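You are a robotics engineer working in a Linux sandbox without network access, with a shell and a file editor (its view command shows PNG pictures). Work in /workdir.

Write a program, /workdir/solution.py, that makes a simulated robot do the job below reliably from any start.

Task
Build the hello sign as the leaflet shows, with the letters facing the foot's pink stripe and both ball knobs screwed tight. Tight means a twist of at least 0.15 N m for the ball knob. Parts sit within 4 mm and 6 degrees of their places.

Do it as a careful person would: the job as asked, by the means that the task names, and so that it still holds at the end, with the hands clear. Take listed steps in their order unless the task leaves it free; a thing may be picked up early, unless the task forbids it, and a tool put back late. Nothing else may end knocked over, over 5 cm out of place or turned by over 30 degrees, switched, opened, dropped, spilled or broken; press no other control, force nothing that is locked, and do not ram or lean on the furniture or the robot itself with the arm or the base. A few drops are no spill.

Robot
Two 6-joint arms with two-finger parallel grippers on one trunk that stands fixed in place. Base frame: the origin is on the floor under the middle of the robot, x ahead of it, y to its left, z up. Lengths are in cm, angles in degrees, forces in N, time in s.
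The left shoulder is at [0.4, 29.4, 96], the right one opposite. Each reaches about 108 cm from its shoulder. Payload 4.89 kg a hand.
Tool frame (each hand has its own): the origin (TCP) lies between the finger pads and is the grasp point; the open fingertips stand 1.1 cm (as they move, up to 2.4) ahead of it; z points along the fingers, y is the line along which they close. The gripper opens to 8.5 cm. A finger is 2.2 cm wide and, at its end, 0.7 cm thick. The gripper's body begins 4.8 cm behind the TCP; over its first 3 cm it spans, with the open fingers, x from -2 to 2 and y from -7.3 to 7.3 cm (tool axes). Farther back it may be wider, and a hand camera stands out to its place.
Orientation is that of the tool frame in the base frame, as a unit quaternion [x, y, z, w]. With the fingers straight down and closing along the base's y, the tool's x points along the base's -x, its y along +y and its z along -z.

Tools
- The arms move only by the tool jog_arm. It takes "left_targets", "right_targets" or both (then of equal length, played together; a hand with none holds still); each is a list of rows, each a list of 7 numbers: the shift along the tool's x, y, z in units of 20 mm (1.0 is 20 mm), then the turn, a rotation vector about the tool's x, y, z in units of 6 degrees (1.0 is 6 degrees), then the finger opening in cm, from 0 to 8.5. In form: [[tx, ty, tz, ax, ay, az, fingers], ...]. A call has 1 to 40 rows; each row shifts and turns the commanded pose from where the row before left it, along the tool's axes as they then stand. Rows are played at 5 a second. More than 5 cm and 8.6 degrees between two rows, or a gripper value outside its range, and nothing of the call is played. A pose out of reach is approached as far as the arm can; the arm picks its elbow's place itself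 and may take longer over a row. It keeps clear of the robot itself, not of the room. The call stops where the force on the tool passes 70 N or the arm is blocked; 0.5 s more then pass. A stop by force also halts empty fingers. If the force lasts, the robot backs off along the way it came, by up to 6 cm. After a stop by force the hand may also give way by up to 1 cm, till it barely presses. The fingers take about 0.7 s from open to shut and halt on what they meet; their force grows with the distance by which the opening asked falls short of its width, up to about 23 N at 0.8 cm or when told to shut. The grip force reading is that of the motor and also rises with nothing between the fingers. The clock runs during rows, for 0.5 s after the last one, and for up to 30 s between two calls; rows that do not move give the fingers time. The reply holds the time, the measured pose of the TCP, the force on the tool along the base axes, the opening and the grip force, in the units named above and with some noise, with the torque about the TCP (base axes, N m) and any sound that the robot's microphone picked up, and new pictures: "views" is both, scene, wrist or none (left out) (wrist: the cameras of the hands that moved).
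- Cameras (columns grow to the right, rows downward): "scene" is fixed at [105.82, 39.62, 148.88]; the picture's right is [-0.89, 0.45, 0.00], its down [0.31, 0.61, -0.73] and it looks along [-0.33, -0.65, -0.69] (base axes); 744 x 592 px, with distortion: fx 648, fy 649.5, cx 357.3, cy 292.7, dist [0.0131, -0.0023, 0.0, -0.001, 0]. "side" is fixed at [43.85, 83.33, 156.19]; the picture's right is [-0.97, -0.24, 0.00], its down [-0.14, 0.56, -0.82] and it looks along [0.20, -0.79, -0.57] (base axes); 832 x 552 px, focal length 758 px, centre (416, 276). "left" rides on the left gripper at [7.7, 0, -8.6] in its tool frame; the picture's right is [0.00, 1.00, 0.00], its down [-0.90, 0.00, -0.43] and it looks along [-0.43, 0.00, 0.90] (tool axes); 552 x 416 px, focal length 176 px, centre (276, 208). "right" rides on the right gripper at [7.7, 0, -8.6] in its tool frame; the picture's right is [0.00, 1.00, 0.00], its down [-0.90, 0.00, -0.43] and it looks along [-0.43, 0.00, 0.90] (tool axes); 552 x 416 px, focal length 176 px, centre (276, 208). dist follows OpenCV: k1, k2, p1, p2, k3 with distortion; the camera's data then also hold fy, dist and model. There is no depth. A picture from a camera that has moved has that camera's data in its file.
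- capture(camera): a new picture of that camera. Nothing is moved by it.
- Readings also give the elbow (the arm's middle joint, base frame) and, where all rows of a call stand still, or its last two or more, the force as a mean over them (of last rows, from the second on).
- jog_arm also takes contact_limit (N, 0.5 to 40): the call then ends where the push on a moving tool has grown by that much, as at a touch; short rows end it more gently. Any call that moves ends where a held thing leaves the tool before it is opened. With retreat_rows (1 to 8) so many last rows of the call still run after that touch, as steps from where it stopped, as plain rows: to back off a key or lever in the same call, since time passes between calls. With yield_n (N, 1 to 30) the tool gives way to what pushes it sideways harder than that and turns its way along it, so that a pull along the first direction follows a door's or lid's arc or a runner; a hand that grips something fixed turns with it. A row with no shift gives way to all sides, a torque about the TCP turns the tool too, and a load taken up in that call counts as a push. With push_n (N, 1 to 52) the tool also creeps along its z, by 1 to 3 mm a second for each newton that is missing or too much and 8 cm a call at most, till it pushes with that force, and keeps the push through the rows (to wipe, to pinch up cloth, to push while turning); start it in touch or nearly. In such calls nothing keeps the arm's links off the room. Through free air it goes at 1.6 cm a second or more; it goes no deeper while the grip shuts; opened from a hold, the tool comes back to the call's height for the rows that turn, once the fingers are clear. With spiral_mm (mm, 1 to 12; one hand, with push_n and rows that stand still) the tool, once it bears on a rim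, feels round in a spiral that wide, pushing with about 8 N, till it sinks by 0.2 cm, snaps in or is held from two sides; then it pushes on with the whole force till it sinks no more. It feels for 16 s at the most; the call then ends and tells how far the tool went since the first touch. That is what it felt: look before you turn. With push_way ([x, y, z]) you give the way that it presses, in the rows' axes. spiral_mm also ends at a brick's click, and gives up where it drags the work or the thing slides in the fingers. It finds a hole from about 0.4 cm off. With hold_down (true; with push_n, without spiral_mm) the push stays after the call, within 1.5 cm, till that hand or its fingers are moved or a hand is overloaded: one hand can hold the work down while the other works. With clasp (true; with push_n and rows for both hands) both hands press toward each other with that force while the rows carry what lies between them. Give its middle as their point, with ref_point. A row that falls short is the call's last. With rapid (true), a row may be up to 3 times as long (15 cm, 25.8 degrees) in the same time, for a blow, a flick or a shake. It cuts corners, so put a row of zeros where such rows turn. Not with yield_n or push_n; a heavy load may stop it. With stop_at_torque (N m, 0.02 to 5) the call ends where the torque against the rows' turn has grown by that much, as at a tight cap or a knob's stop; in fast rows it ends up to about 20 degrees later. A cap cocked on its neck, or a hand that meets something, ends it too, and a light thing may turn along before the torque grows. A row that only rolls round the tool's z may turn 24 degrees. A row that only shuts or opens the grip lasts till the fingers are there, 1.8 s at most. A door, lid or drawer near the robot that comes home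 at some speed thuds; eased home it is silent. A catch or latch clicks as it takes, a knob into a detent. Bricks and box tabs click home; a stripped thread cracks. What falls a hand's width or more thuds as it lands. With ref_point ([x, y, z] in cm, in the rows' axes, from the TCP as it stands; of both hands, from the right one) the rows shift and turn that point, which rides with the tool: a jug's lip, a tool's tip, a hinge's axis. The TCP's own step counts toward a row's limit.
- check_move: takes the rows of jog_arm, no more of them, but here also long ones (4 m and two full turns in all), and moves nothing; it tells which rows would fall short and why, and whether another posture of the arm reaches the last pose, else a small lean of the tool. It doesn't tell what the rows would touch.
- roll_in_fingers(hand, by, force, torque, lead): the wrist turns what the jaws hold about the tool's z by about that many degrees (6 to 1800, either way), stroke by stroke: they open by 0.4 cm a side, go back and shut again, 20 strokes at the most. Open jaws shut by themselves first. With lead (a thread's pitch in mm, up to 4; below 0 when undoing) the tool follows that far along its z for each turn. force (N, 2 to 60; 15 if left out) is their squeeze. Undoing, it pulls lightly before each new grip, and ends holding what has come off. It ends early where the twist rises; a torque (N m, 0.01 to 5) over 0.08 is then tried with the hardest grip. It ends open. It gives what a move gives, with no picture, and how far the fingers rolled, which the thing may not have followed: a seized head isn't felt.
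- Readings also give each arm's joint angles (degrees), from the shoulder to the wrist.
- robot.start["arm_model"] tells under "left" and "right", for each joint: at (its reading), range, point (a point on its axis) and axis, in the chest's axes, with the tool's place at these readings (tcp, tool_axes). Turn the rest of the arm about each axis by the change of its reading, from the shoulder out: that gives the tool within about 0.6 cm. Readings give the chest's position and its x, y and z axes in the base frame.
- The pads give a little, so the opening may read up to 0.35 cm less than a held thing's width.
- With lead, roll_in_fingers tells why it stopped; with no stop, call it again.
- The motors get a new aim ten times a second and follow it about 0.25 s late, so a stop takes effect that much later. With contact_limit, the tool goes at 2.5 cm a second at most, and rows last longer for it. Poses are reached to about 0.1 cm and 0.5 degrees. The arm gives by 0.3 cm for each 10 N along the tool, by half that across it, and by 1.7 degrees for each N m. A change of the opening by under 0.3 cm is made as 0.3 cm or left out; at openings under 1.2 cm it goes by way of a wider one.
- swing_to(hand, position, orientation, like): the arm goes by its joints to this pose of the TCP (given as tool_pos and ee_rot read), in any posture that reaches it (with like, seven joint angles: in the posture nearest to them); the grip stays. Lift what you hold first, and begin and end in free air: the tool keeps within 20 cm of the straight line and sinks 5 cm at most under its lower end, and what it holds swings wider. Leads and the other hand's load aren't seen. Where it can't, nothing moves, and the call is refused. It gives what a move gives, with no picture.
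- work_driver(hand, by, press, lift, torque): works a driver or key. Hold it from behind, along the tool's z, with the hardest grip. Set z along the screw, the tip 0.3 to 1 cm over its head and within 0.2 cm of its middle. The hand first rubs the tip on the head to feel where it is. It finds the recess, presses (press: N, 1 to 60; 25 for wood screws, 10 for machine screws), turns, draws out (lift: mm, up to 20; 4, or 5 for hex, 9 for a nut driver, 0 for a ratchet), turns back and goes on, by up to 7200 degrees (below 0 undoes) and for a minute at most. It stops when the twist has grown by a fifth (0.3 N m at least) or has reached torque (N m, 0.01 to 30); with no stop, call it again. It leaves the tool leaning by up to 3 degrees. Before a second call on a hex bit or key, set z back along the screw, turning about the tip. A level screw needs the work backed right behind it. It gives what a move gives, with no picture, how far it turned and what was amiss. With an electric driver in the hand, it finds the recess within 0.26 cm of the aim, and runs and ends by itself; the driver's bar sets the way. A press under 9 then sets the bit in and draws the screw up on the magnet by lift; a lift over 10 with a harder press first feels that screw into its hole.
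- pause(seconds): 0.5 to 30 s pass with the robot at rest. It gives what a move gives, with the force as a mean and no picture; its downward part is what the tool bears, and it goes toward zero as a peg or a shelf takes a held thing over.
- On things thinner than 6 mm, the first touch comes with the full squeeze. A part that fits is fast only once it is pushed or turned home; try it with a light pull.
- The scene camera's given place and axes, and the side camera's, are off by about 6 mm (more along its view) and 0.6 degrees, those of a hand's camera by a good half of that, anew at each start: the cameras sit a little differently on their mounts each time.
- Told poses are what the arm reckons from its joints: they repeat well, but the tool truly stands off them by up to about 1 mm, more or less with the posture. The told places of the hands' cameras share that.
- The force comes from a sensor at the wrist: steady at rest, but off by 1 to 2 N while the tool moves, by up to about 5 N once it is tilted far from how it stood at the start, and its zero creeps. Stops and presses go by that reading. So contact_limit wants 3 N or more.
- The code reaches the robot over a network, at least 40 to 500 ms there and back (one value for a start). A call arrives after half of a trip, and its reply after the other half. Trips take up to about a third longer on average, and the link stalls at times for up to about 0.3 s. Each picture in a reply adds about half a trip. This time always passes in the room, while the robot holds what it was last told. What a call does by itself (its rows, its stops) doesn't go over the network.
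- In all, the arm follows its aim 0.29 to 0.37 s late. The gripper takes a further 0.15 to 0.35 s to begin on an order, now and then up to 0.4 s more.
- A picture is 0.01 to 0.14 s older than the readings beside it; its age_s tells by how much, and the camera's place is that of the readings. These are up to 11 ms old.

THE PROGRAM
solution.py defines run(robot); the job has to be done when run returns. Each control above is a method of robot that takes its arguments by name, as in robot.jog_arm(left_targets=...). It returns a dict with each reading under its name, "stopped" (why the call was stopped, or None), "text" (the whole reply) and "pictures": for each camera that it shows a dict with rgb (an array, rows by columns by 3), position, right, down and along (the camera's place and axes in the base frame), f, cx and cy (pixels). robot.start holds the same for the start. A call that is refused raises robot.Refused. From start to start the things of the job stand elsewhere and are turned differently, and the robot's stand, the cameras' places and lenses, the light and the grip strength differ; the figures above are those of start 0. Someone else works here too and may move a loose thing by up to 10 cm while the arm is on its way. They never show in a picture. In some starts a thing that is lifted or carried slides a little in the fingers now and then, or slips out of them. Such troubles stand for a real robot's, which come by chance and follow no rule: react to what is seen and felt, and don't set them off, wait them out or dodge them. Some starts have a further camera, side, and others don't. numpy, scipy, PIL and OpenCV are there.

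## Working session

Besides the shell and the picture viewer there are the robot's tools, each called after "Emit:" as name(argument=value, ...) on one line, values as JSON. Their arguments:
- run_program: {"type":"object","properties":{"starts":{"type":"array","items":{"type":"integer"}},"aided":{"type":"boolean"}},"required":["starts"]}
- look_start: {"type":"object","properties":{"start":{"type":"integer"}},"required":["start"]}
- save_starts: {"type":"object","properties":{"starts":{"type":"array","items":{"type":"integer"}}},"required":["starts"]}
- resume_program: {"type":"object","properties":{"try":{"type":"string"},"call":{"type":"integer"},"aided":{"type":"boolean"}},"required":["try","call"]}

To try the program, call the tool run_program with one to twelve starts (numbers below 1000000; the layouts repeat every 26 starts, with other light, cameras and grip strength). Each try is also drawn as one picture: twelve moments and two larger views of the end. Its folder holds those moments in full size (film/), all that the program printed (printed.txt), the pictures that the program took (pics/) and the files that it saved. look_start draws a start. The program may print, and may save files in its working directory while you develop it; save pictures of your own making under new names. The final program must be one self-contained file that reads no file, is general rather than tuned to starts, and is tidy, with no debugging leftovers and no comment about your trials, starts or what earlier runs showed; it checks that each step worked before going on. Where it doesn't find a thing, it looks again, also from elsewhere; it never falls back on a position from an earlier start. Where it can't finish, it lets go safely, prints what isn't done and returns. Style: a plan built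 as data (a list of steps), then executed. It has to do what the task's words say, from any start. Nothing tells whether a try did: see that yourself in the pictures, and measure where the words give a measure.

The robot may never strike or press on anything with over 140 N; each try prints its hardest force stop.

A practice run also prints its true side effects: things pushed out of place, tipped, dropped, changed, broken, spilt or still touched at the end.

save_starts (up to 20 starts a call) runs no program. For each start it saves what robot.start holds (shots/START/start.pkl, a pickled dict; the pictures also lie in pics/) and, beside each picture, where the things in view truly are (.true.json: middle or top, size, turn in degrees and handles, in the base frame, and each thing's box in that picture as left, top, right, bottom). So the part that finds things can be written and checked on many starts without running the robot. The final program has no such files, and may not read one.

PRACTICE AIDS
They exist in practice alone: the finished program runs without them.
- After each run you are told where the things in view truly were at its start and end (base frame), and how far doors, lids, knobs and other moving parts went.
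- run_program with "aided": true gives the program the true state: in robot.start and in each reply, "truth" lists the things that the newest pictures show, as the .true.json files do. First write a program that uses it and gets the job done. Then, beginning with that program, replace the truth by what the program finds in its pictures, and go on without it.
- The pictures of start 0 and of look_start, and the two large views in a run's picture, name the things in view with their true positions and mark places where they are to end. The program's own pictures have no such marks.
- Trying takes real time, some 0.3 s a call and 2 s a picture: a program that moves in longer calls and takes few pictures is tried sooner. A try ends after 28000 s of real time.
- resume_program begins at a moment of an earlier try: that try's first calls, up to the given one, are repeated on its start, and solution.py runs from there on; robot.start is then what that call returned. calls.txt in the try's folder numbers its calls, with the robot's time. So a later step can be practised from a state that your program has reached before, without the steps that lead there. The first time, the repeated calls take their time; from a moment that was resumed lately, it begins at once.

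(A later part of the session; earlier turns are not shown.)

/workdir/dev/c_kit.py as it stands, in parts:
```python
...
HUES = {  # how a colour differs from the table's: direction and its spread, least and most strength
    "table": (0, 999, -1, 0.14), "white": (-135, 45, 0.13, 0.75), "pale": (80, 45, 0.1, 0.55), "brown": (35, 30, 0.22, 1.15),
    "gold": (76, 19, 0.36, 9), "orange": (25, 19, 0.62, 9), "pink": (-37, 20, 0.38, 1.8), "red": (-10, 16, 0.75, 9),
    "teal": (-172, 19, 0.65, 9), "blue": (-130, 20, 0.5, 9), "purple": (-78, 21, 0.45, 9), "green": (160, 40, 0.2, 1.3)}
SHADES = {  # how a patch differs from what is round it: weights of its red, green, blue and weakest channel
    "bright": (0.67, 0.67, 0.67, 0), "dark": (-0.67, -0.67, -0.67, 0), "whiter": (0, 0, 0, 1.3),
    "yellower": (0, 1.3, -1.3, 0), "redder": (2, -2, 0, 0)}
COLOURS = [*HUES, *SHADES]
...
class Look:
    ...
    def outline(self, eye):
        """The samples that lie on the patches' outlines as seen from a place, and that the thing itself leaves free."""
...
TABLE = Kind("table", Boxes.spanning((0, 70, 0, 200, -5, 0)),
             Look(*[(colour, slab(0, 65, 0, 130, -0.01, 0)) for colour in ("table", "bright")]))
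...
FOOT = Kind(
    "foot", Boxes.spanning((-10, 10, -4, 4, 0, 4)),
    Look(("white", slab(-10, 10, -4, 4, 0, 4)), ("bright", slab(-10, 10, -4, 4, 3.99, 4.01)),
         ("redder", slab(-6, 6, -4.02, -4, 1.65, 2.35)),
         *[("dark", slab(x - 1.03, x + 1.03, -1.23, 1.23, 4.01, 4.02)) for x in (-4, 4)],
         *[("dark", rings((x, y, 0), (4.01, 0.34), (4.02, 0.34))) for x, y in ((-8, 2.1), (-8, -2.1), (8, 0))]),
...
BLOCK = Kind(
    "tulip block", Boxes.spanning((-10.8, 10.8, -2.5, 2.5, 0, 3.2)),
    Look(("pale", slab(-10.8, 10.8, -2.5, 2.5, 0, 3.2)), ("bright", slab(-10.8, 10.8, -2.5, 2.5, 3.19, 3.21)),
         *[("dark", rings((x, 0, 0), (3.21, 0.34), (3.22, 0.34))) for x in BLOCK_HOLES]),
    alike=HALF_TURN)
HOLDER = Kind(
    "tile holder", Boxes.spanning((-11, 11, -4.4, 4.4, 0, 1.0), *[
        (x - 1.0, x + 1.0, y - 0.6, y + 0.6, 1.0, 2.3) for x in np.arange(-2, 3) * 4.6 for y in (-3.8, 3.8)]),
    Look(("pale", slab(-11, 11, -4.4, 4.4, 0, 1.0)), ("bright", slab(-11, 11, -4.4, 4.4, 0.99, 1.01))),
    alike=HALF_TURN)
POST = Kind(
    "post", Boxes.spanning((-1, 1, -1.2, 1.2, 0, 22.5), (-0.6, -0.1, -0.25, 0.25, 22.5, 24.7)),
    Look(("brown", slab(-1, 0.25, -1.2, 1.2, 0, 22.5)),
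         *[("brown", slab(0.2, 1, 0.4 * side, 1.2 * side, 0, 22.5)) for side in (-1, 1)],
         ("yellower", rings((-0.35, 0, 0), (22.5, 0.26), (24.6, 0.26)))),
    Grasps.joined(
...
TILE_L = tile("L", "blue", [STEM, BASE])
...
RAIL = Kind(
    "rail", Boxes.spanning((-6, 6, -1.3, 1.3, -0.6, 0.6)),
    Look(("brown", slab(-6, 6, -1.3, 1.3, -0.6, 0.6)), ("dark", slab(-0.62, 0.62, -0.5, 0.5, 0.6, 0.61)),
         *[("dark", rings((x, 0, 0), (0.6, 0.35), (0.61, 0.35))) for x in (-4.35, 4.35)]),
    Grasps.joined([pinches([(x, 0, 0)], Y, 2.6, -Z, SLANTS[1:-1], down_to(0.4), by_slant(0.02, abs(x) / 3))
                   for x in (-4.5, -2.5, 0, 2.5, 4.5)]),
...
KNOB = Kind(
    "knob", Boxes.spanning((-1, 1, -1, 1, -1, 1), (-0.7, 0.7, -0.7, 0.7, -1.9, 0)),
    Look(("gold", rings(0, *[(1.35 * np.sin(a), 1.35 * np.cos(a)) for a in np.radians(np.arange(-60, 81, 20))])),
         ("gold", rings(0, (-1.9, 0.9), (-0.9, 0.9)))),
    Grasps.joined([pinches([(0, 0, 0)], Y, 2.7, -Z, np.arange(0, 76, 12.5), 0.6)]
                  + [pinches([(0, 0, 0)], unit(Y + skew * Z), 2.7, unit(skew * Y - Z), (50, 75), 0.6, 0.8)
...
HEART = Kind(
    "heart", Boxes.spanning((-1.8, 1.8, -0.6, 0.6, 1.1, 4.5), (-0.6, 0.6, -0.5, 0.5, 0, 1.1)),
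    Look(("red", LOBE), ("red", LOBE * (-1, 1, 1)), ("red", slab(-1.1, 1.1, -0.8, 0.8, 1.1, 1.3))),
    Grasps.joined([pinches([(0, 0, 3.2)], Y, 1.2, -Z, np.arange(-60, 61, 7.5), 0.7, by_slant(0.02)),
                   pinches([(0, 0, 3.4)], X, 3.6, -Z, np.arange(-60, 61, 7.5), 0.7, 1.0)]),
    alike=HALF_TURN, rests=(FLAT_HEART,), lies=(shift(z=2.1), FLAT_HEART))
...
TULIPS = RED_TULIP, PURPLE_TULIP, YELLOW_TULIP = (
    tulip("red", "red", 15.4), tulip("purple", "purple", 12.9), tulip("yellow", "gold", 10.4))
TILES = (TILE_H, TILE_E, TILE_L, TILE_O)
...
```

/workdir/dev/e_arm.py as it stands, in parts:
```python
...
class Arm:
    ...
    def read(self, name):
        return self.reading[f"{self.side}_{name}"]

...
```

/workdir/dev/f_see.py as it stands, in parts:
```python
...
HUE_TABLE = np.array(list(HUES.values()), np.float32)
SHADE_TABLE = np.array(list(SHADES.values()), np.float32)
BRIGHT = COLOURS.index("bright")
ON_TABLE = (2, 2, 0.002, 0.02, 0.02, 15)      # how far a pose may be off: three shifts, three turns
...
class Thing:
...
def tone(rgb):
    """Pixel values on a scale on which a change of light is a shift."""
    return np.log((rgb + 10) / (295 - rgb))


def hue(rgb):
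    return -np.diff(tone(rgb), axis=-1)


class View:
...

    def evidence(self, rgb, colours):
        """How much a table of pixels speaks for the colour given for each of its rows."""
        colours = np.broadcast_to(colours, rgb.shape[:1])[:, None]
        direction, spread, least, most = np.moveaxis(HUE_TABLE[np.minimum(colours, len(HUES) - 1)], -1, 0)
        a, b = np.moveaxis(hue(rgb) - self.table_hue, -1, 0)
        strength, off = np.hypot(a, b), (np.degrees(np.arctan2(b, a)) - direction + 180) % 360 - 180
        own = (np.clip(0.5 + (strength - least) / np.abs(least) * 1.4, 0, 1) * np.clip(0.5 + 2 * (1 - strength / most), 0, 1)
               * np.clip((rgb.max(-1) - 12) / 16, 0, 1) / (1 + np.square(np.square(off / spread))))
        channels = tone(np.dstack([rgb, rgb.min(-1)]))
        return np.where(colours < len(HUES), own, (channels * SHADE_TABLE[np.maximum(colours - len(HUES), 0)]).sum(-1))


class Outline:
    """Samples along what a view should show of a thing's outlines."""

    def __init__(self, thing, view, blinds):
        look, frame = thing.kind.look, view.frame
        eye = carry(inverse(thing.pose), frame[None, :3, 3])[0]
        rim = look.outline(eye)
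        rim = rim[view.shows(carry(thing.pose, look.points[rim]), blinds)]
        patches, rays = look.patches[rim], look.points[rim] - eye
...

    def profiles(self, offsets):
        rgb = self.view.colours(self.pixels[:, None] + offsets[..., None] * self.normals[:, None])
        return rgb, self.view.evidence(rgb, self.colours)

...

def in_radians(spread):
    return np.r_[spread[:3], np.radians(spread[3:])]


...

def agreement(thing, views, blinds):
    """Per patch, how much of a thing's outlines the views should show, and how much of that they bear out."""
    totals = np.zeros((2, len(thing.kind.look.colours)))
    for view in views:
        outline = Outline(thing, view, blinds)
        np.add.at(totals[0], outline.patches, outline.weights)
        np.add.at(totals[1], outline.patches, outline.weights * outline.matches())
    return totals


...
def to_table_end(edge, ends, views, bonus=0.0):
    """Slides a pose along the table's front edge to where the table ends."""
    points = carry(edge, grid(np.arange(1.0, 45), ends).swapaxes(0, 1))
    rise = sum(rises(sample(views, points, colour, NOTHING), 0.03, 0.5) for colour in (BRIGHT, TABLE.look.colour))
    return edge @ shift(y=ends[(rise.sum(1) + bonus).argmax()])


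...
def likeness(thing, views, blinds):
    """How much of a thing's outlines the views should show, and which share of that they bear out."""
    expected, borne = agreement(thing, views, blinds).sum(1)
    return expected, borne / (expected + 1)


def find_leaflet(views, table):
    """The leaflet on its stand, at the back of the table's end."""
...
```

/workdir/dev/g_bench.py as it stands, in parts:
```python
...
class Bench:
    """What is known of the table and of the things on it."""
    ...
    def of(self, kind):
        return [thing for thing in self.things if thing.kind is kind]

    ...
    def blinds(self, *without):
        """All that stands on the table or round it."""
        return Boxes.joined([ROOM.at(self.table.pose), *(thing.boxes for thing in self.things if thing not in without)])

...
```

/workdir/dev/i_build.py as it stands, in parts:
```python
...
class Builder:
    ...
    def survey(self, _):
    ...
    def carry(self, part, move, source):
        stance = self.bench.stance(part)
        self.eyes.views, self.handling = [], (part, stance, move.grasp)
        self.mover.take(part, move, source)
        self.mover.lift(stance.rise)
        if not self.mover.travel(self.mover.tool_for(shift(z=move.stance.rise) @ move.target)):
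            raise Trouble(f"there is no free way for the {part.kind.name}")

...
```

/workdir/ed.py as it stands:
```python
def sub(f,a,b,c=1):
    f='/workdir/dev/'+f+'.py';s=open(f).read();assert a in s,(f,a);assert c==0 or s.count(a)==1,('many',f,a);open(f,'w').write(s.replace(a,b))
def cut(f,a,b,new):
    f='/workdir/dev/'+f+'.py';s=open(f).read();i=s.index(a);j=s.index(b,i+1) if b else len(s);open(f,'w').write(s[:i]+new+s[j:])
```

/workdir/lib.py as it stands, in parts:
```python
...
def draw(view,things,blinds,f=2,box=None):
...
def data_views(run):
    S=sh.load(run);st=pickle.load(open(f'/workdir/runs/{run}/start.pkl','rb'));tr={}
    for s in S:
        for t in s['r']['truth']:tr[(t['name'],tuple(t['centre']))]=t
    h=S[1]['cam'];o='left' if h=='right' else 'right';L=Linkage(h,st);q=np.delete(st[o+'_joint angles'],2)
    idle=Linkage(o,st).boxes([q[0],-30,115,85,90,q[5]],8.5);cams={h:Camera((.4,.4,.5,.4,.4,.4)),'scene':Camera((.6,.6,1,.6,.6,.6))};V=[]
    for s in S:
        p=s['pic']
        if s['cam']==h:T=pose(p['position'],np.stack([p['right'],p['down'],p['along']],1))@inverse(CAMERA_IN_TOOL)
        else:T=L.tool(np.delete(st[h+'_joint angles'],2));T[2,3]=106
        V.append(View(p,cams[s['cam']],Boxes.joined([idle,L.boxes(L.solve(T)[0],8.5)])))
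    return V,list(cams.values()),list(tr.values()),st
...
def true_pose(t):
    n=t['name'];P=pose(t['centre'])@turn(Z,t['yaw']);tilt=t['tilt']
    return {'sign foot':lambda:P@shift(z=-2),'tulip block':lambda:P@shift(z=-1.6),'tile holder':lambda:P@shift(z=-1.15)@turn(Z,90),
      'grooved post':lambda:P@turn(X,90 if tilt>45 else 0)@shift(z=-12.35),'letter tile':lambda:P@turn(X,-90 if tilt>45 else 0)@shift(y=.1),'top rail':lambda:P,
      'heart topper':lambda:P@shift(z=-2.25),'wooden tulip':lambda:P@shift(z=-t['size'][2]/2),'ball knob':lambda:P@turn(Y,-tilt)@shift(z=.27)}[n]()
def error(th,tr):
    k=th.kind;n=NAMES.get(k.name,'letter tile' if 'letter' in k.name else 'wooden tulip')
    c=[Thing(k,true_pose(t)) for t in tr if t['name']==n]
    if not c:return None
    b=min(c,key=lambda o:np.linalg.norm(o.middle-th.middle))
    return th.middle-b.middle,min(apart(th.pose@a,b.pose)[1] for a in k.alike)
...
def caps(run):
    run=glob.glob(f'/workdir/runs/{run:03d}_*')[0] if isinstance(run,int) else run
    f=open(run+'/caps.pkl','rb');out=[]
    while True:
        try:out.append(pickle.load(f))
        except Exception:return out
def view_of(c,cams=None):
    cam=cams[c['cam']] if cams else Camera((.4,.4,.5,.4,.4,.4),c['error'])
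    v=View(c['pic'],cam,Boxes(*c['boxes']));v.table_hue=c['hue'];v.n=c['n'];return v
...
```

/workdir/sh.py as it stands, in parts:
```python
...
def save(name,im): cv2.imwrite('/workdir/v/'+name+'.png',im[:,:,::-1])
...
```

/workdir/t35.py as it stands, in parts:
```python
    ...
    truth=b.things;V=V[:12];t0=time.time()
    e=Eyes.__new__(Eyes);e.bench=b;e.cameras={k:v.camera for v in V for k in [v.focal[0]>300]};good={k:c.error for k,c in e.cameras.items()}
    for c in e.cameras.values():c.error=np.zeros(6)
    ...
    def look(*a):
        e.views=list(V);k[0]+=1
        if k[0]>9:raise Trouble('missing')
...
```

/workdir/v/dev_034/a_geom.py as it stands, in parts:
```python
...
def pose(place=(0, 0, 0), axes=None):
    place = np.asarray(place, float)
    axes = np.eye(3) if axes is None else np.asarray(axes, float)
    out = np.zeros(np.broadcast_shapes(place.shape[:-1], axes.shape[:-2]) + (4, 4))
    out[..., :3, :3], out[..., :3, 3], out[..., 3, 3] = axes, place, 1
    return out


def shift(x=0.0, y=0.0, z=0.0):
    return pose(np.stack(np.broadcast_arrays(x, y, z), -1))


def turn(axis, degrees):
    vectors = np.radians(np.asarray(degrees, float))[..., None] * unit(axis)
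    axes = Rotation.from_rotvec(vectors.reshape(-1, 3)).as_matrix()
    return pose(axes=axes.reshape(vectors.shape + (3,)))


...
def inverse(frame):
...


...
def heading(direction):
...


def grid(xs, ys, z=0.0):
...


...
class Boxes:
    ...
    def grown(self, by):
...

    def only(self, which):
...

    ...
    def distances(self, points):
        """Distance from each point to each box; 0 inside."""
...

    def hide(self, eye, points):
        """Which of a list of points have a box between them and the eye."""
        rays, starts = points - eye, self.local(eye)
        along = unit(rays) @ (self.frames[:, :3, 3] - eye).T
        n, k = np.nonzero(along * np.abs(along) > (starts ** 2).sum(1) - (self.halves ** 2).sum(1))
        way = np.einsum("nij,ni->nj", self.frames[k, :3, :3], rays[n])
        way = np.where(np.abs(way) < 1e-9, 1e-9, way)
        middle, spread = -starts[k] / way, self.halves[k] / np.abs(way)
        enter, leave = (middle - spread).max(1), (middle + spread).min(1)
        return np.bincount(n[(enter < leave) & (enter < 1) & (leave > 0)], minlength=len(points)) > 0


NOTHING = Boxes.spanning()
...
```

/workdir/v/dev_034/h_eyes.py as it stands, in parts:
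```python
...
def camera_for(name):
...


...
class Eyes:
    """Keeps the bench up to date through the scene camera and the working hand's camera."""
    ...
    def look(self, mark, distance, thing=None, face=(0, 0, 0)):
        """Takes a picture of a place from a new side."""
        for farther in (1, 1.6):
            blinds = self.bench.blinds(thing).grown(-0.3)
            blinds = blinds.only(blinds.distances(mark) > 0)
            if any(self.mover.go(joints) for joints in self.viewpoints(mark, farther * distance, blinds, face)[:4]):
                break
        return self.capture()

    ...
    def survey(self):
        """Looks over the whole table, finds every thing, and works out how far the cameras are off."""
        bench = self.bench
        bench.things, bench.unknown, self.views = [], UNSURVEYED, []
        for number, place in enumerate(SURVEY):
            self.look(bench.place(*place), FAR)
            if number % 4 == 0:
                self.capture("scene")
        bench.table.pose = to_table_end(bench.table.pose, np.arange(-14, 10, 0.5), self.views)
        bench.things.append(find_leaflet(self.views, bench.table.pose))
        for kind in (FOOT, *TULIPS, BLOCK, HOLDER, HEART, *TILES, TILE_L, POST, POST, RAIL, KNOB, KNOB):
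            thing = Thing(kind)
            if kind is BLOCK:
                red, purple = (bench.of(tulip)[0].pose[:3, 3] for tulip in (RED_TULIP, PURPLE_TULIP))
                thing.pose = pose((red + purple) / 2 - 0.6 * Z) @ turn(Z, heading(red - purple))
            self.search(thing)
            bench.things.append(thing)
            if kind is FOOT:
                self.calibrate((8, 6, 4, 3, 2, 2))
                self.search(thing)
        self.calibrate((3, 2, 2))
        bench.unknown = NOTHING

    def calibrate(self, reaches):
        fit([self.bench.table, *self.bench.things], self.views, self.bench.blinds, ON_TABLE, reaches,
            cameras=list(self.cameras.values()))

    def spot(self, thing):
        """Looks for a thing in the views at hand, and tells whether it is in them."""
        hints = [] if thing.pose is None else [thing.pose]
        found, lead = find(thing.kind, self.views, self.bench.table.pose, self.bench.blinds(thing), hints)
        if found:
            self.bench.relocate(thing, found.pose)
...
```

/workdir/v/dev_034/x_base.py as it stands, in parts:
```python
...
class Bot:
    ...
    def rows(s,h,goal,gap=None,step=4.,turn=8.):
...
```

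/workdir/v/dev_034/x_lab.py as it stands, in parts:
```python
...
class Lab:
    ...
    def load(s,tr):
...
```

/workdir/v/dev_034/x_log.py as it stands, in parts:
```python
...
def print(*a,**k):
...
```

```bash
cd /workdir; cp -r dev v/dev_036; cat > /tmp/e1.py <<'E'
exec(open('/workdir/ed.py').read())
cut('f_see','''    def evidence(self, rgb, colours):''','''class Outline:''','''    def evidence(self, rgb, colours):
        """How much a table of pixels speaks for the colour given for each of its rows."""
        colours = np.broadcast_to(colours, rgb.shape[:1])[:, None]
        direction, spread, least, most = np.moveaxis(HUE_TABLE[np.minimum(colours, len(HUES) - 1)], -1, 0)
        a, b = np.moveaxis(hue(rgb) - self.table_hue, -1, 0)
        strength, off = np.hypot(a, b), (np.degrees(np.arctan2(b, a)) - direction + 180) % 360 - 180
        own = (np.clip(0.5 + (strength - least) / np.abs(least) * 1.4, 0, 1) * np.clip(0.5 + 2 * (1 - strength / most), 0, 1)
               * np.clip((rgb.max(-1) - 12) / 16, 0, 1) / (1 + np.square(np.square(off / spread))))
        channels = tone(np.dstack([rgb, rgb.min(-1)]))
        return np.where(colours < len(HUES), own, (channels * SHADE_TABLE[np.maximum(colours - len(HUES), 0)]).sum(-1))


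''')
cut('f_see','''    def profiles(self, offsets):''','''def in_radians''','''    def profiles(self, offsets, moved=0):
        """The colours across each sample, and two measures of its own colour there: an absolute and a relative one."""
        rgb = self.view.colours(self.pixels[:, None] + moved + offsets[..., None] * self.normals[:, None])
        absolute, tints = self.view.evidence(rgb, self.colours), TINTS[self.colours, None]
        return rgb, np.array([absolute, np.where(tints.any(-1), (hue(rgb) * tints).sum(-1), absolute)])

    def matches(self, moved=0):
        """How well each sample parts its patch's colour from another one, from -1 to 1."""
        if not len(self.points):
            return np.zeros(0)
        depths = np.clip(self.halves, 1, np.maximum(2, 0.25 * np.linalg.norm(self.gains, axis=1)))
        evidence = self.profiles(depths[:, None] * (-1, 1), moved)[1]
        return np.clip(evidence[..., 0] - evidence[..., 1], -1, 1).max(0)

    def edges(self, reach):
        """How far out from each sample its edge lies in the picture (pixels), and how plain that edge is."""
        stride = max(0.5, reach / 8)
        offsets = stride * np.arange(-int(reach / stride) - 4, int(reach / stride) + 5)
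        rgb, evidence = self.profiles(offsets)
        slope = np.linalg.norm(rgb[:, 2:] - rgb[:, :-2], axis=-1)
        spans = np.lib.stride_tricks.sliding_window_view(evidence, 3, -1).mean(-1)
        step = np.clip(spans[..., :-6] - spans[..., 6:], 0, 1).mean(0)
        before, slope, after, offsets = slope[:, 2:-4], slope[:, 3:-3], slope[:, 4:-2], offsets[4:-4]
        contrast = slope / (slope + 0.08 * rgb[:, 4:-4].mean(-1) + 4)
        plain = step * contrast * ((slope >= before) & (slope > after))
        best = np.arange(len(plain)), (plain / (1 + (offsets / reach) ** 2)).argmax(1)
        bend = np.maximum(2 * slope[best] - before[best] - after[best], 1e-6)
        return offsets[best[1]] + stride * np.clip((after[best] - before[best]) / bend / 2, -0.5, 0.5), plain[best]


''')
sub('f_see','''BRIGHT = COLOURS.index("bright")''','''TINTS = np.array([turn(Z, direction)[:2, 0] * (least > 0) / (1.2 * least + 0.05) for direction, _, least, _ in HUES.values()]
                 + [(0, 0)] * len(SHADES), np.float32)
BRIGHT = COLOURS.index("bright")''')
sub('f_see','''def agreement(thing, views, blinds):''','''def align(views, things, blinds):
    """Turns the camera of some views, by up to two degrees, so that they best bear out the things' outlines."""
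    outlines = [Outline(thing, view, blinds(thing)) for thing in things for view in views]
    span = np.arange(-24.0, 25, 2)
    right, down = max(itertools.product(span, span),
                      key=lambda moved: sum(outline.weights @ outline.matches(moved) for outline in outlines))
    views[0].camera.error = views[0].camera.error + np.r_[0, 0, 0, down, -right, 0] / views[0].focal[0]


def agreement(thing, views, blinds):''')
cut('h_eyes','''        bench.table.pose = to_table_end(bench.table.pose, np.arange(-14''','''    def calibrate''','''        bench.table.pose = to_table_end(bench.table.pose, np.arange(-14, 10, 0.5), self.views)
        bench.things.append(find_leaflet(self.views, bench.table.pose))
        overviews = [view for view in self.views if view.camera is self.cameras["scene"]]
        self.views = [view for view in self.views if view not in overviews]
        self.add(Thing(FOOT))
        self.calibrate((8, 6, 4, 3, 2))
        align(overviews, [bench.table, *bench.things], bench.blinds)
        self.views += overviews
        self.calibrate((5, 4, 3, 2, 2))
        self.search(bench.things[-1])
        for kind in (*TULIPS, BLOCK, HOLDER, HEART, *TILES, TILE_L, POST, POST, RAIL, KNOB, KNOB):
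            thing = Thing(kind)
            if kind is BLOCK:
                red, purple = (bench.of(tulip)[0].pose[:3, 3] for tulip in (RED_TULIP, PURPLE_TULIP))
                thing.pose = pose((red + purple) / 2 - 0.6 * Z) @ turn(Z, heading(red - purple))
            self.add(thing)
        self.calibrate((3, 2, 2))
        bench.unknown = NOTHING

    def add(self, thing):
        self.search(thing)
        self.bench.things.append(thing)

''')
E
python3 /tmp/e1.py
cat > t46.py <<'E'
exec(open('lib.py').read())
# survey replay on real runs
for run in sys.argv[1:]:
    C=caps('/workdir/runs/'+run)[:12];cams={c['cam']:camera_for(c['cam']) for c in C};V=[view_of(c,cams) for c in C];t0=time.time()
    tr=list({(t['name'],tuple(t['centre'])):t for c in C for t in c['truth']}.values())
    e=Eyes.__new__(Eyes);e.bench=b=Bench(Thing(TABLE,C[0]['table']));e.cameras=cams;k=[0]
    def look(*a):
        if k[0]==0:e.views=list(V)
        k[0]+=1
    e.look=look;e.capture=lambda *a:None;info={}
    _f0=globals().setdefault('_f0',find)
    def find(kind,views,*a):
        t,l=_f0(kind,views,*a);info['last']=(l,likeness(t,views,a[1])[1] if t else 0);return t,l
    def search(thing):
        if not e.spot(thing):print('NONE',thing.kind.name);thing.pose=shift(z=-100)
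        thing.info=info['last']
    e.search=search;e.survey()
    print(run,'%.0fs'%(time.time()-t0),b.table.pose[:3,3],heading(b.table.pose[:3,0]),{k:c.error*[1,1,1,57,57,57] for k,c in cams.items()})
    print(' '.join(f"{t.kind.name.replace('letter ','')[:6]}:{t.info[0]:.0f}/{t.info[1]:.2f}/{np.abs(x[0]).max():.2f}" for t in b.things[1:] for x in [error(t,tr)] if x))
E
sed -i 's/e.cameras={k:v.camera for v in V for k in \[v.focal\[0\]>300\]}/e.cameras={"scene" if v.focal[0]>300 else "hand":v.camera for v in V}/; s/        e.views=list(V);k\[0\]+=1/        e.views=e.views or list(V);k[0]+=1/' t35.py
(python3 t46.py 036_start5 036_start18 &  python3 t46.py 036_start4 033_start0; wait)
```

```text
036_start4 56s [ 65.48 -58.43  73.98] -0.07633904866593216 {'right': array([-0.27,  0.12, -0.25,  0.17,  0.09,  0.39]), 'scene': array([ 0.33,  0.12,  0.72,  0.22,  0.53, -0.38])}
foot:146/0.84/0.10 red tu:115/0.71/0.11 purple:104/0.69/0.15 yellow:111/0.77/0.06 tulip :385/0.84/0.09 tile h:266/0.64/0.05 heart:48/0.85/0.09 H:29/0.88/0.05 E:23/0.78/0.05 L:45/0.94/0.10 O:49/0.78/0.05 L:40/0.83/0.08 post:6/0.93/0.14 post:18/0.86/0.14 rail:119/0.96/0.14 knob:15/0.85/0.39 knob:4/0.78/0.70
033_start0 53s [ 60.41 -63.46  73.9 ] -0.04871452232947114 {'right': array([-0.1 ,  0.23,  0.1 ,  0.  , -0.07,  0.14]), 'scene': array([ 0.34,  0.08, -0.63,  0.55, -0.21, -0.06])}
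foot:134/0.88/0.06 red tu:68/0.69/0.07 purple:66/0.69/0.13 yellow:95/0.79/0.10 tulip :317/0.83/0.05 tile h:447/0.71/0.07 heart:27/0.64/0.14 H:54/0.93/0.13 E:26/0.84/0.08 L:10/0.87/0.10 O:58/0.80/0.07 L:54/0.91/0.10 post:6/0.93/0.10 post:22/0.86/0.06 rail:199/0.93/0.12 knob:7/0.94/0.48 knob:8/0.85/0.15
036_start5 108s [77.29  1.38 73.94] 44.95021720562385 {'left': array([ 0.08,  0.26, -0.27, -0.42, -0.19,  0.05]), 'scene': array([ 0.33,  0.33,  0.78,  0.1 , -0.18, -0.3 ])}
foot:53/0.67/0.11 red tu:-3/0.31/1.34 purple:83/0.57/0.20 yellow:41/0.54/0.17 tulip :328/0.76/0.21 tile h:-32/0.46/0.17 heart:37/0.57/0.23 H:0/0.41/2.70 E:1/0.56/0.17 L:30/0.67/0.16 O:31/0.57/0.11 L:18/0.49/1.34 post:4/0.71/0.78 post:17/0.58/0.18 rail:68/0.54/0.34 knob:9/0.56/0.14 knob:20/0.55/0.31
036_start18 35s [  5.01 -73.4   73.97] -45.05718412231526 {'right': array([-0.06,  0.47,  0.04, -0.17, -0.21, -0.25]), 'scene': array([-0.21,  0.02,  0.3 , -0.39,  0.02, -0.17])}
foot:150/0.85/0.06 red tu:115/0.77/0.04 purple:137/0.79/0.11 yellow:111/0.76/0.06 tulip :409/0.80/0.02 tile h:297/0.60/0.04 heart:58/0.86/0.09 H:84/0.88/0.07 E:20/0.78/0.04 L:24/0.93/0.07 O:97/0.83/0.06 L:20/0.93/0.10 post:7/0.84/0.05 post:18/0.74/0.07 rail:113/0.87/0.03 knob:21/0.90/0.07 knob:3/0.77/0.05
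```

```bash
cd /workdir; cat > t47.py <<'E'
exec(open('lib.py').read())
C=caps('/workdir/runs/036_start5')[:12];cams={c['cam']:camera_for(c['cam']) for c in C};V=[view_of(c,cams) for c in C]
tr=list({(t['name'],tuple(t['centre'])):t for c in C for t in c['truth']}.values())
print([(c['n'],c['cam']) for c in C]);print({k:v for k,v in C[1]['pic'].items() if k!='rgb'})
b=Bench(Thing(TABLE,pose((77.25,1.34,74))@turn(Z,44.9)))
for t in tr:
    k={'sign foot':FOOT,'tulip block':BLOCK,'tile holder':HOLDER,'top rail':RAIL,'grooved post':POST}.get(t['name'])
    if k:b.things.append(Thing(k,true_pose(t)))
S=[v for v in V if v.camera is cams['scene']]
ims=[draw(S[0],[b.table,*b.things],b.blinds,2)]
outl=[Outline(t,v,b.blinds(t)) for t in [b.table,*b.things[:]] for v in S]
span=np.arange(-24.,25,2)
for name,oo in (('table',outl[:3]),('rest',outl[3:])):
  M=np.array([[sum(o.weights@o.matches((x,y)) for o in oo) for x in span] for y in span]);i,j=np.unravel_index(M.argmax(),M.shape);print(name,span[j],span[i],M.max(),M[12,12])
sh.save('a',ims[0])
E
python3 t47.py
```

```text
[(3, 'left'), (4, 'scene'), (7, 'left'), (9, 'left'), (13, 'left'), (16, 'left'), (17, 'scene'), (19, 'left'), (23, 'left'), (26, 'left'), (30, 'left'), (31, 'scene')]
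{'position': array([ 34.81, 131.55, 170.34]), 'right': array([-0.95, -0.31,  0.  ]), 'down': array([-0.21,  0.64, -0.74]), 'along': array([ 0.23, -0.7 , -0.68]), 'f': 812.3, 'cx': 357.3, 'cy': 292.7, 'fy': 814.2, 'dist': array([ 0.01, -0.  ,  0.  , -0.  ,  0.  ]), 'model': 'radial', 'age_s': 0.055}
table 12.0 10.0 273.11683707125485 7.741137968376279
rest 8.0 8.0 1617.8598837308987 540.6035102987121
```

View /workdir/v/a.png

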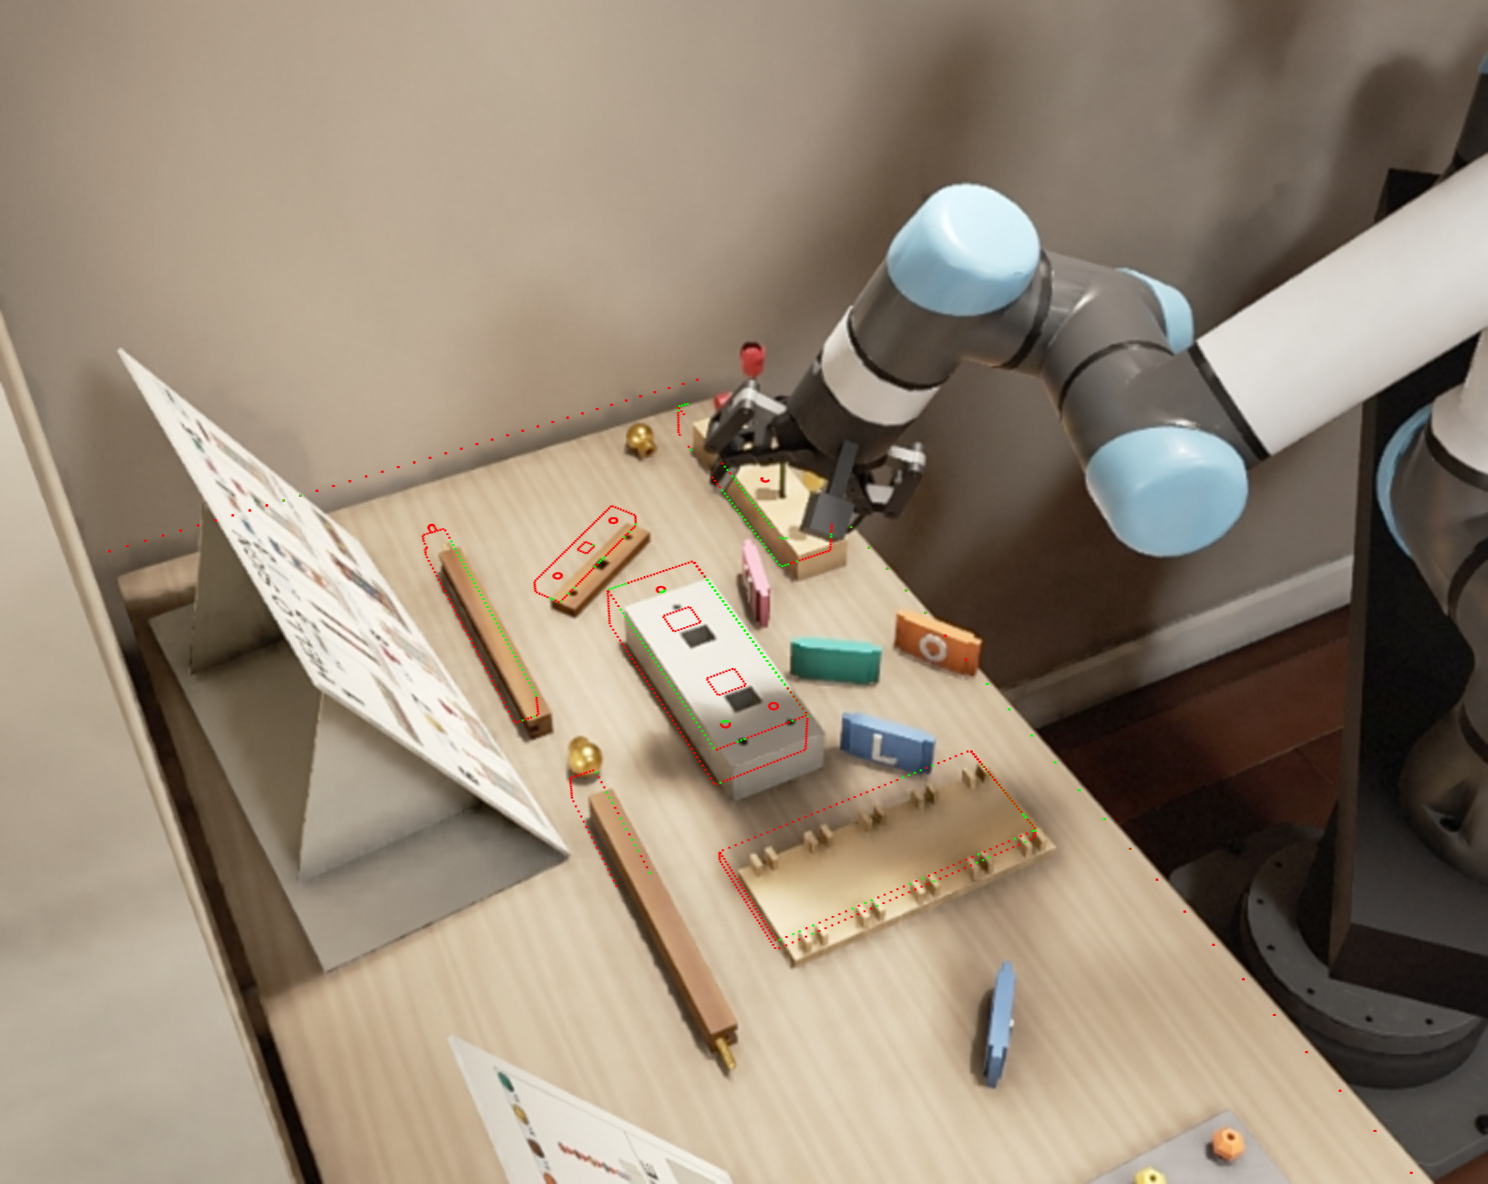

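```bash
cd /workdir; cat > t48.py <<'E'
exec(open('lib.py').read())
C=caps('/workdir/runs/036_start5')[:12];cams={c['cam']:camera_for(c['cam']) for c in C};V=[view_of(c,cams) for c in C]
tr=list({(t['name'],tuple(t['centre'])):t for c in C for t in c['truth']}.values())
e=Eyes.__new__(Eyes);e.bench=b=Bench(Thing(TABLE,C[0]['table']));e.cameras=cams;e.views=V
b.table.pose = to_table_end(b.table.pose, np.arange(-14, 10, 0.5), V);b.things.append(find_leaflet(V,b.table.pose))
S=[v for v in V if v.camera is cams['scene']];e.views=[v for v in V if v not in S]
def st(n):print(n,b.table.pose[:3,3],heading(b.table.pose[:3,0]),b.things[0].pose[:3,3],[error(t,tr) for t in b.things[1:]],{k:c.error*[1,1,1,57,57,57] for k,c in cams.items()})
st(0);f=Thing(FOOT);e.spot(f);b.things.append(f);st(1);e.calibrate((8,6,4,3,2));st(2)
span=np.arange(-24.,25,2)
for t in [b.table,*b.things]:
  oo=[Outline(t,v,b.blinds(t)) for v in S]
  M=np.array([[sum(o.weights@o.matches((x,y)) for o in oo) for x in span] for y in span]);i,j=np.unravel_index(M.argmax(),M.shape);print(t.kind.name,span[j],span[i],M.max(),M[12,12],M[16,16],sum(o.weights.sum() for o in oo))
align(S,[b.table,*b.things],b.blinds);st(3);e.views+=S;e.calibrate((5,4,3,2,2));st(4)
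sh.save('a',sh.grid([draw(v,[b.table,*b.things],b.blinds,1) for v in V if v not in S][:6]+[draw(S[1],[b.table,*b.things],b.blinds,1)[:416,:552]],3))
E
python3 t48.py
```

```text
0 [74.6   3.18 74.  ] 45.00000000000001 [86.06 48.77 74.  ] [] {'left': array([0., 0., 0., 0., 0., 0.]), 'scene': array([0., 0., 0., 0., 0., 0.])}
1 [74.6   3.18 74.  ] 45.00000000000001 [86.06 48.77 74.  ] [(array([ 0.42,  0.21, -0.  ]), np.float64(179.9538454931076))] {'left': array([0., 0., 0., 0., 0., 0.]), 'scene': array([0., 0., 0., 0., 0., 0.])}
2 [77.29  1.42 73.97] 44.97427553310973 [86.48 49.09 74.  ] [(array([ 0.09,  0.12, -0.  ]), np.float64(179.92250535308648))] {'left': array([ 0.07,  0.32, -0.26, -0.33, -0.17,  0.04]), 'scene': array([0., 0., 0., 0., 0., 0.])}
table 10.0 8.0 262.41046741604805 11.364579388871789 215.73346403241158 322.0
leaflet 8.0 4.0 289.4205737548476 106.66830524119263 105.9126360346497 491.962537884392
foot 10.0 8.0 528.3197939904509 75.86783273964888 506.332004879341 712.2360261236042
3 [77.29  1.42 73.97] 44.97427553310973 [86.48 49.09 74.  ] [(array([ 0.09,  0.12, -0.  ]), np.float64(179.92250535308648))] {'left': array([ 0.07,  0.32, -0.26, -0.33, -0.17,  0.04]), 'scene': array([ 0.  ,  0.  ,  0.  ,  0.56, -0.7 ,  0.  ])}
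4 [77.31  1.4  73.94] 44.96919712813156 [86.5  49.07 74.  ] [(array([ 0.1 ,  0.12, -0.  ]), np.float64(179.93176295674164))] {'left': array([ 0.06,  0.31, -0.26, -0.34, -0.17,  0.04]), 'scene': array([-0.09,  0.19,  0.59,  0.01,  0.07, -0.19])}
```

View /workdir/v/a.png

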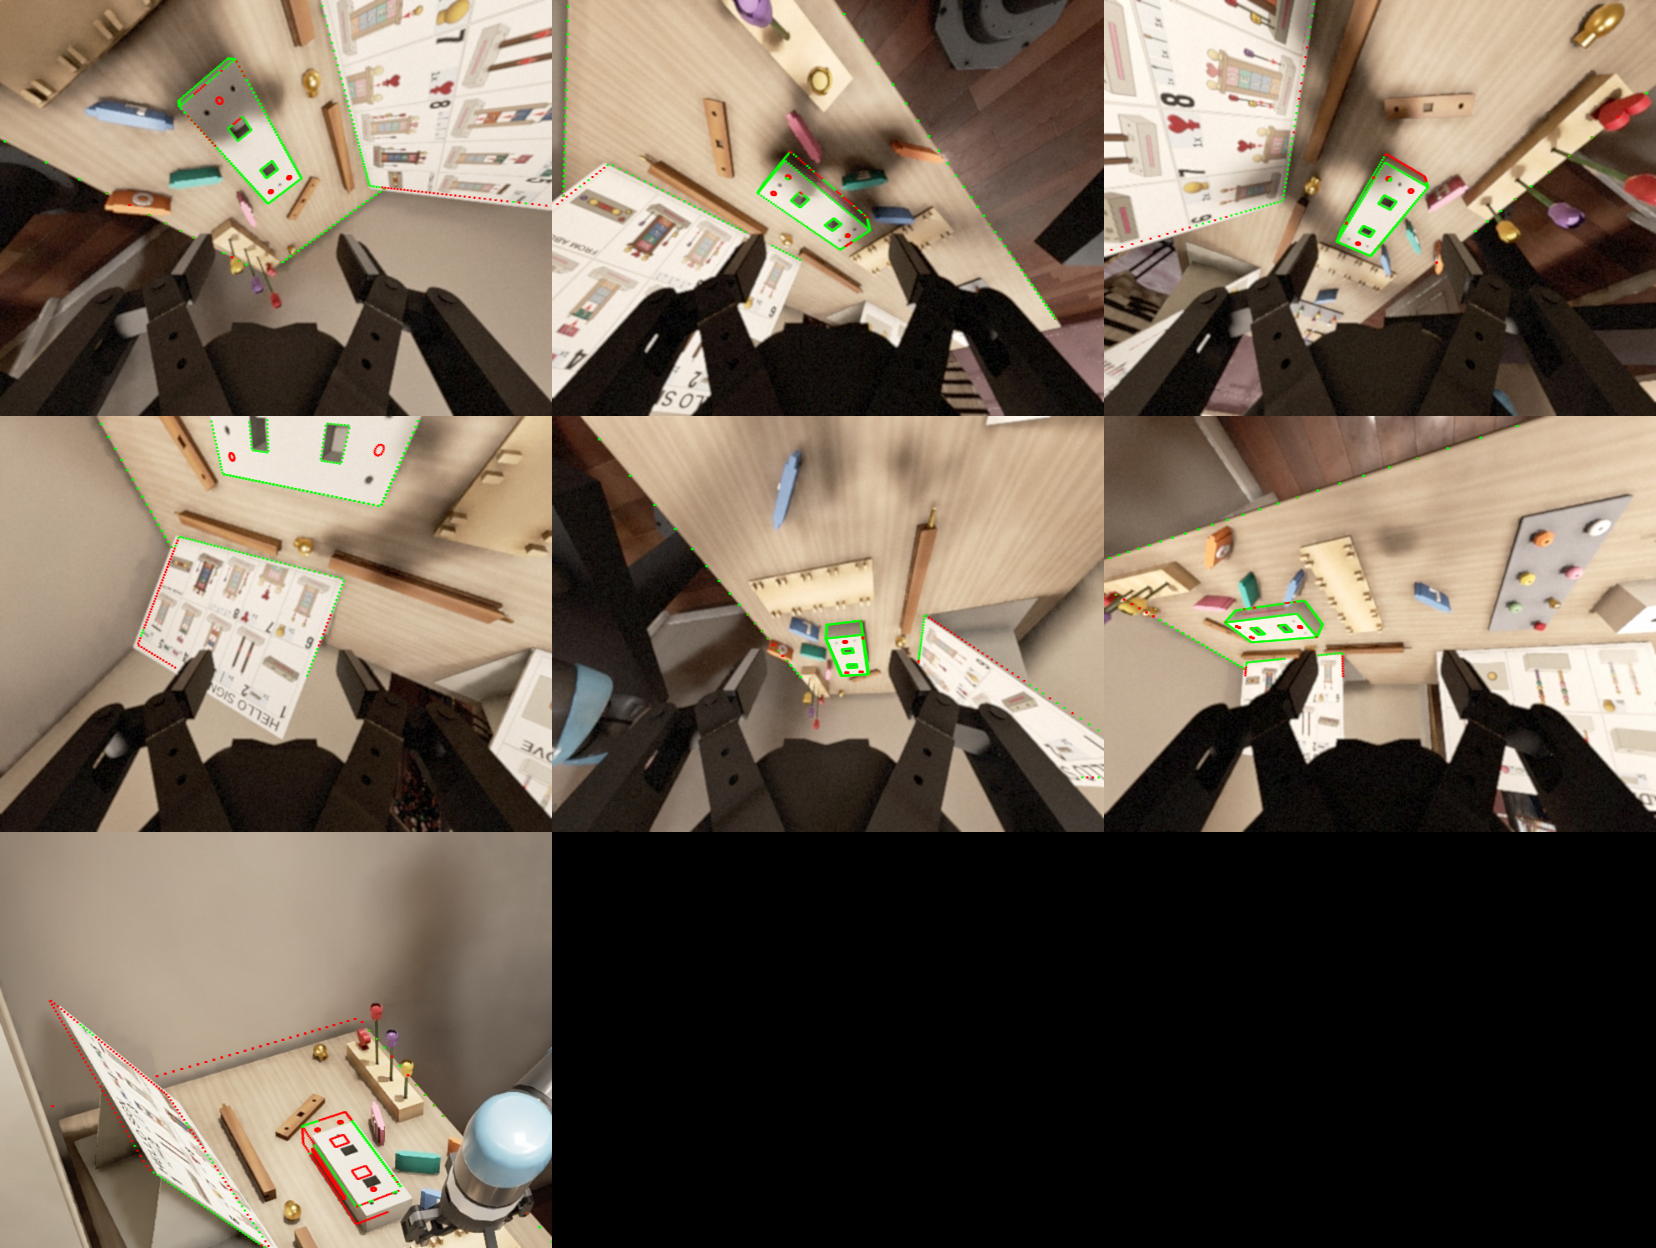

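```bash
cd /workdir; sed -i '$d' t48.py; sed -i '$d' t48.py; cat >> t48.py <<'E'
align(S,[b.table,*b.things],b.blinds);st(3);e.views+=S
for t in [b.table,*b.things]:
    o=Outline(t,S[0],b.blinds(t));off,pl=o.edges(5);print(t.kind.name,np.average(off,weights=pl*o.weights),np.average(abs(off),weights=pl*o.weights),(pl*o.weights).sum(),o.weights@o.matches())
for r in (5,4,3,2):e.calibrate((r,));st(r)
E
python3 t48.py | tail -8
```

```text
3 [77.29  1.42 73.97] 44.97427553310973 [86.48 49.09 74.  ] [(array([ 0.09,  0.12, -0.  ]), np.float64(179.92250535308648))] {'left': array([ 0.07,  0.32, -0.26, -0.33, -0.17,  0.04]), 'scene': array([ 0.  ,  0.  ,  0.  ,  0.56, -0.7 ,  0.  ])}
table -0.18178796301575553 0.6657852184507036 75.91849236283451 84.2683798968792
leaflet 0.9297220561133345 1.65163060411231 67.04778535830097 60.50024118250746
foot 0.023862412264472267 0.6995875900114278 133.3893017060757 157.48742316834645
5 [77.34  1.38 73.89] 44.982409258566335 [86.49 48.71 74.  ] [(array([ 0.11,  0.14, -0.  ]), np.float64(179.92400392855737))] {'left': array([ 0.08,  0.33, -0.21, -0.27, -0.2 ,  0.04]), 'scene': array([ 0.04,  0.01, -0.26,  0.58, -0.67,  0.28])}
4 [77.35  1.35 73.87] 44.96197449795578 [86.51 49.01 74.  ] [(array([ 0.1 ,  0.12, -0.  ]), np.float64(179.9311470920048))] {'left': array([ 0.07,  0.32, -0.23, -0.3 , -0.19,  0.04]), 'scene': array([0., 0., 0., 0., 0., 0.])}
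3 [77.38  1.36 73.85] 44.993245063626375 [86.48 49.19 74.  ] [(array([ 0.1 ,  0.11, -0.  ]), np.float64(179.9319948992614))] {'left': array([ 0.05,  0.31, -0.24, -0.32, -0.16,  0.05]), 'scene': array([-0.65,  0.14, -0.24,  0.  ,  0.11,  0.14])}
2 [77.37  1.34 73.85] 44.97536309402644 [86.48 49.09 74.  ] [(array([ 0.1 ,  0.12, -0.  ]), np.float64(179.9414907799193))] {'left': array([ 0.06,  0.32, -0.24, -0.3 , -0.17,  0.06]), 'scene': array([0., 0., 0., 0., 0., 0.])}
```

```bash
cd /workdir; cat > t49.py <<'E'
exec(open('lib.py').read())
W=pickle.load(open('v/worlds.pkl','rb'));import os
out=[]
for i in sorted(map(int,os.listdir('shots'))):
    st=pickle.load(open(f'/workdir/shots/{i}/start.pkl','rb'));p=st['pictures']['scene']
    q=carry(inverse(W[i%26][0]),[p['position']])[0];out.append(q);print(i,q.round(0),round(p['f']),end=' | ')
print();print(np.min(out,0),np.max(out,0))
E
python3 t49.py
cat > /tmp/e2.py <<'E'
exec(open('/workdir/ed.py').read())
sub('a_geom','''"""Which of a list of points have a box between them and the eye."""''','''"""Which of a list of points have a box between them and the eye. A box round the eye hides nothing."""''')
sub('a_geom','(enter < leave) & (enter < 1) & (leave > 0)]','(enter < leave) & (enter < 1) & (enter > 0)]')
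sub('h_eyes','''            blinds = self.bench.blinds(thing).grown(-0.3)
            blinds = blinds.only(blinds.distances(mark) > 0)
''','')
sub('h_eyes','''        for farther in (1, 1.6):
''','''        blinds = self.bench.blinds(thing).grown(-0.3)
        for farther in (1, 1.6):
''')
E
python3 /tmp/e2.py; python3 t46.py 036_start5
```

```text
0 [ 45. 103.  75.] 648 | 1 [ 60. 103. 110.] 764 | 2 [39. 89. 87.] 547 | 3 [-11.  90.  91.] 673 | 4 [45. 88. 83.] 536 | 5 [ 62. 119.  96.] 812 | 6 [61. 92. 77.] 567 | 7 [ 48. 101.  72.] 642 | 8 [52. 98. 71.] 602 | 9 [55. 97. 76.] 618 | 10 [ -9. 110.  65.] 747 | 11 [-1. 98. 84.] 812 | 12 [ 48. 103.  73.] 577 | 13 [49. 96. 71.] 581 | 14 [-11.  96.  86.] 609 | 15 [70. 82. 82.] 624 | 16 [ 41. 108. 121.] 812 | 17 [49. 91. 87.] 607 | 18 [-22.  91.  92.] 774 | 19 [43. 88. 85.] 566 | 20 [ 42. 105.  73.] 580 | 21 [45. 73. 90.] 531 | 22 [-24. 107.  66.] 738 | 23 [ 23. 116.  63.] 646 | 24 [-12.  95.  85.] 678 | 25 [-3. 98. 80.] 625 | 26 [-15. 114.  67.] 690 | 27 [ 55. 103.  66.] 649 | 34 [50. 86. 83.] 536 | 40 [ -6. 109.  73.] 636 | 52 [62. 89. 76.] 602 | 104 [56. 91. 78.] 604 | 105 [41. 83. 88.] 535 | 106 [44. 95. 81.] 538 | 107 [43. 93. 86.] 583 | 108 [54. 85. 79.] 544 | 109 [64. 81. 74.] 571 | 110 [57. 96. 76.] 584 | 111 [ 78. 105.  99.] 812 | 112 [ 64. 121.  95.] 812 | 113 [ -8. 113.  68.] 763 | 114 [-10. 100.  78.] 733 | 115 [ 36. 132.  94.] 812 | 116 [53. 78. 90.] 525 | 117 [42. 89. 81.] 566 | 118 [-22. 108. 120.] 812 | 119 [ 56. 104.  75.] 629 | 120 [ 27. 102.  82.] 607 | 121 [ 53. 109.  66.] 691 | 122 [-8. 96. 93.] 770 | 123 [41. 86. 89.] 553 | 124 [51. 86. 85.] 529 | 125 [-22. 108.  65.] 673 | 126 [52. 98. 70.] 592 | 127 [42. 96. 81.] 580 | 128 [-67. 161.  97.] 812 | 129 [63. 91. 68.] 603 | 135 [-14. 108.  69.] 719 | 148 [-13. 118.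 118.] 812 | 151 [62. 88. 68.] 598 | 152 [-31. 105.  66.] 666 | 154 [30. 92. 84.] 568 | 161 [57. 90. 72.] 583 | 174 [-14. 108.  84.] 812 | 177 [53. 71. 88.] 512 | 178 [ 64. 107. 108.] 777 | 180 [-11.  90.  89.] 674 | 187 [-37.  76.  86.] 812 | 200 [ -1. 120.  67.] 807 | 203 [47. 88. 80.] 556 | 206 [-15. 107.  67.] 750 | 
[-67.18  70.86  63.31] [ 78.19 161.31 121.13]
036_start5 39s [77.32  1.42 73.9 ] 44.97641834037565 {'left': array([ 0.06,  0.26, -0.24, -0.39, -0.16,  0.06]), 'scene': array([-0.05, -0.12,  0.18,  0.53, -0.63,  0.3 ])}
foot:82/0.87/0.12 red tu:170/0.75/0.23 purple:146/0.71/0.22 yellow:109/0.74/0.19 tulip :402/0.85/0.22 tile h:270/0.69/0.17 heart:77/0.82/0.29 H:34/0.85/0.25 E:20/0.80/0.16 L:28/0.93/0.17 O:82/0.83/0.15 L:59/0.93/0.14 post:7/0.90/0.28 post:15/0.80/0.14 rail:113/0.88/0.34 knob:2/0.94/0.38 knob:7/0.83/0.49
```

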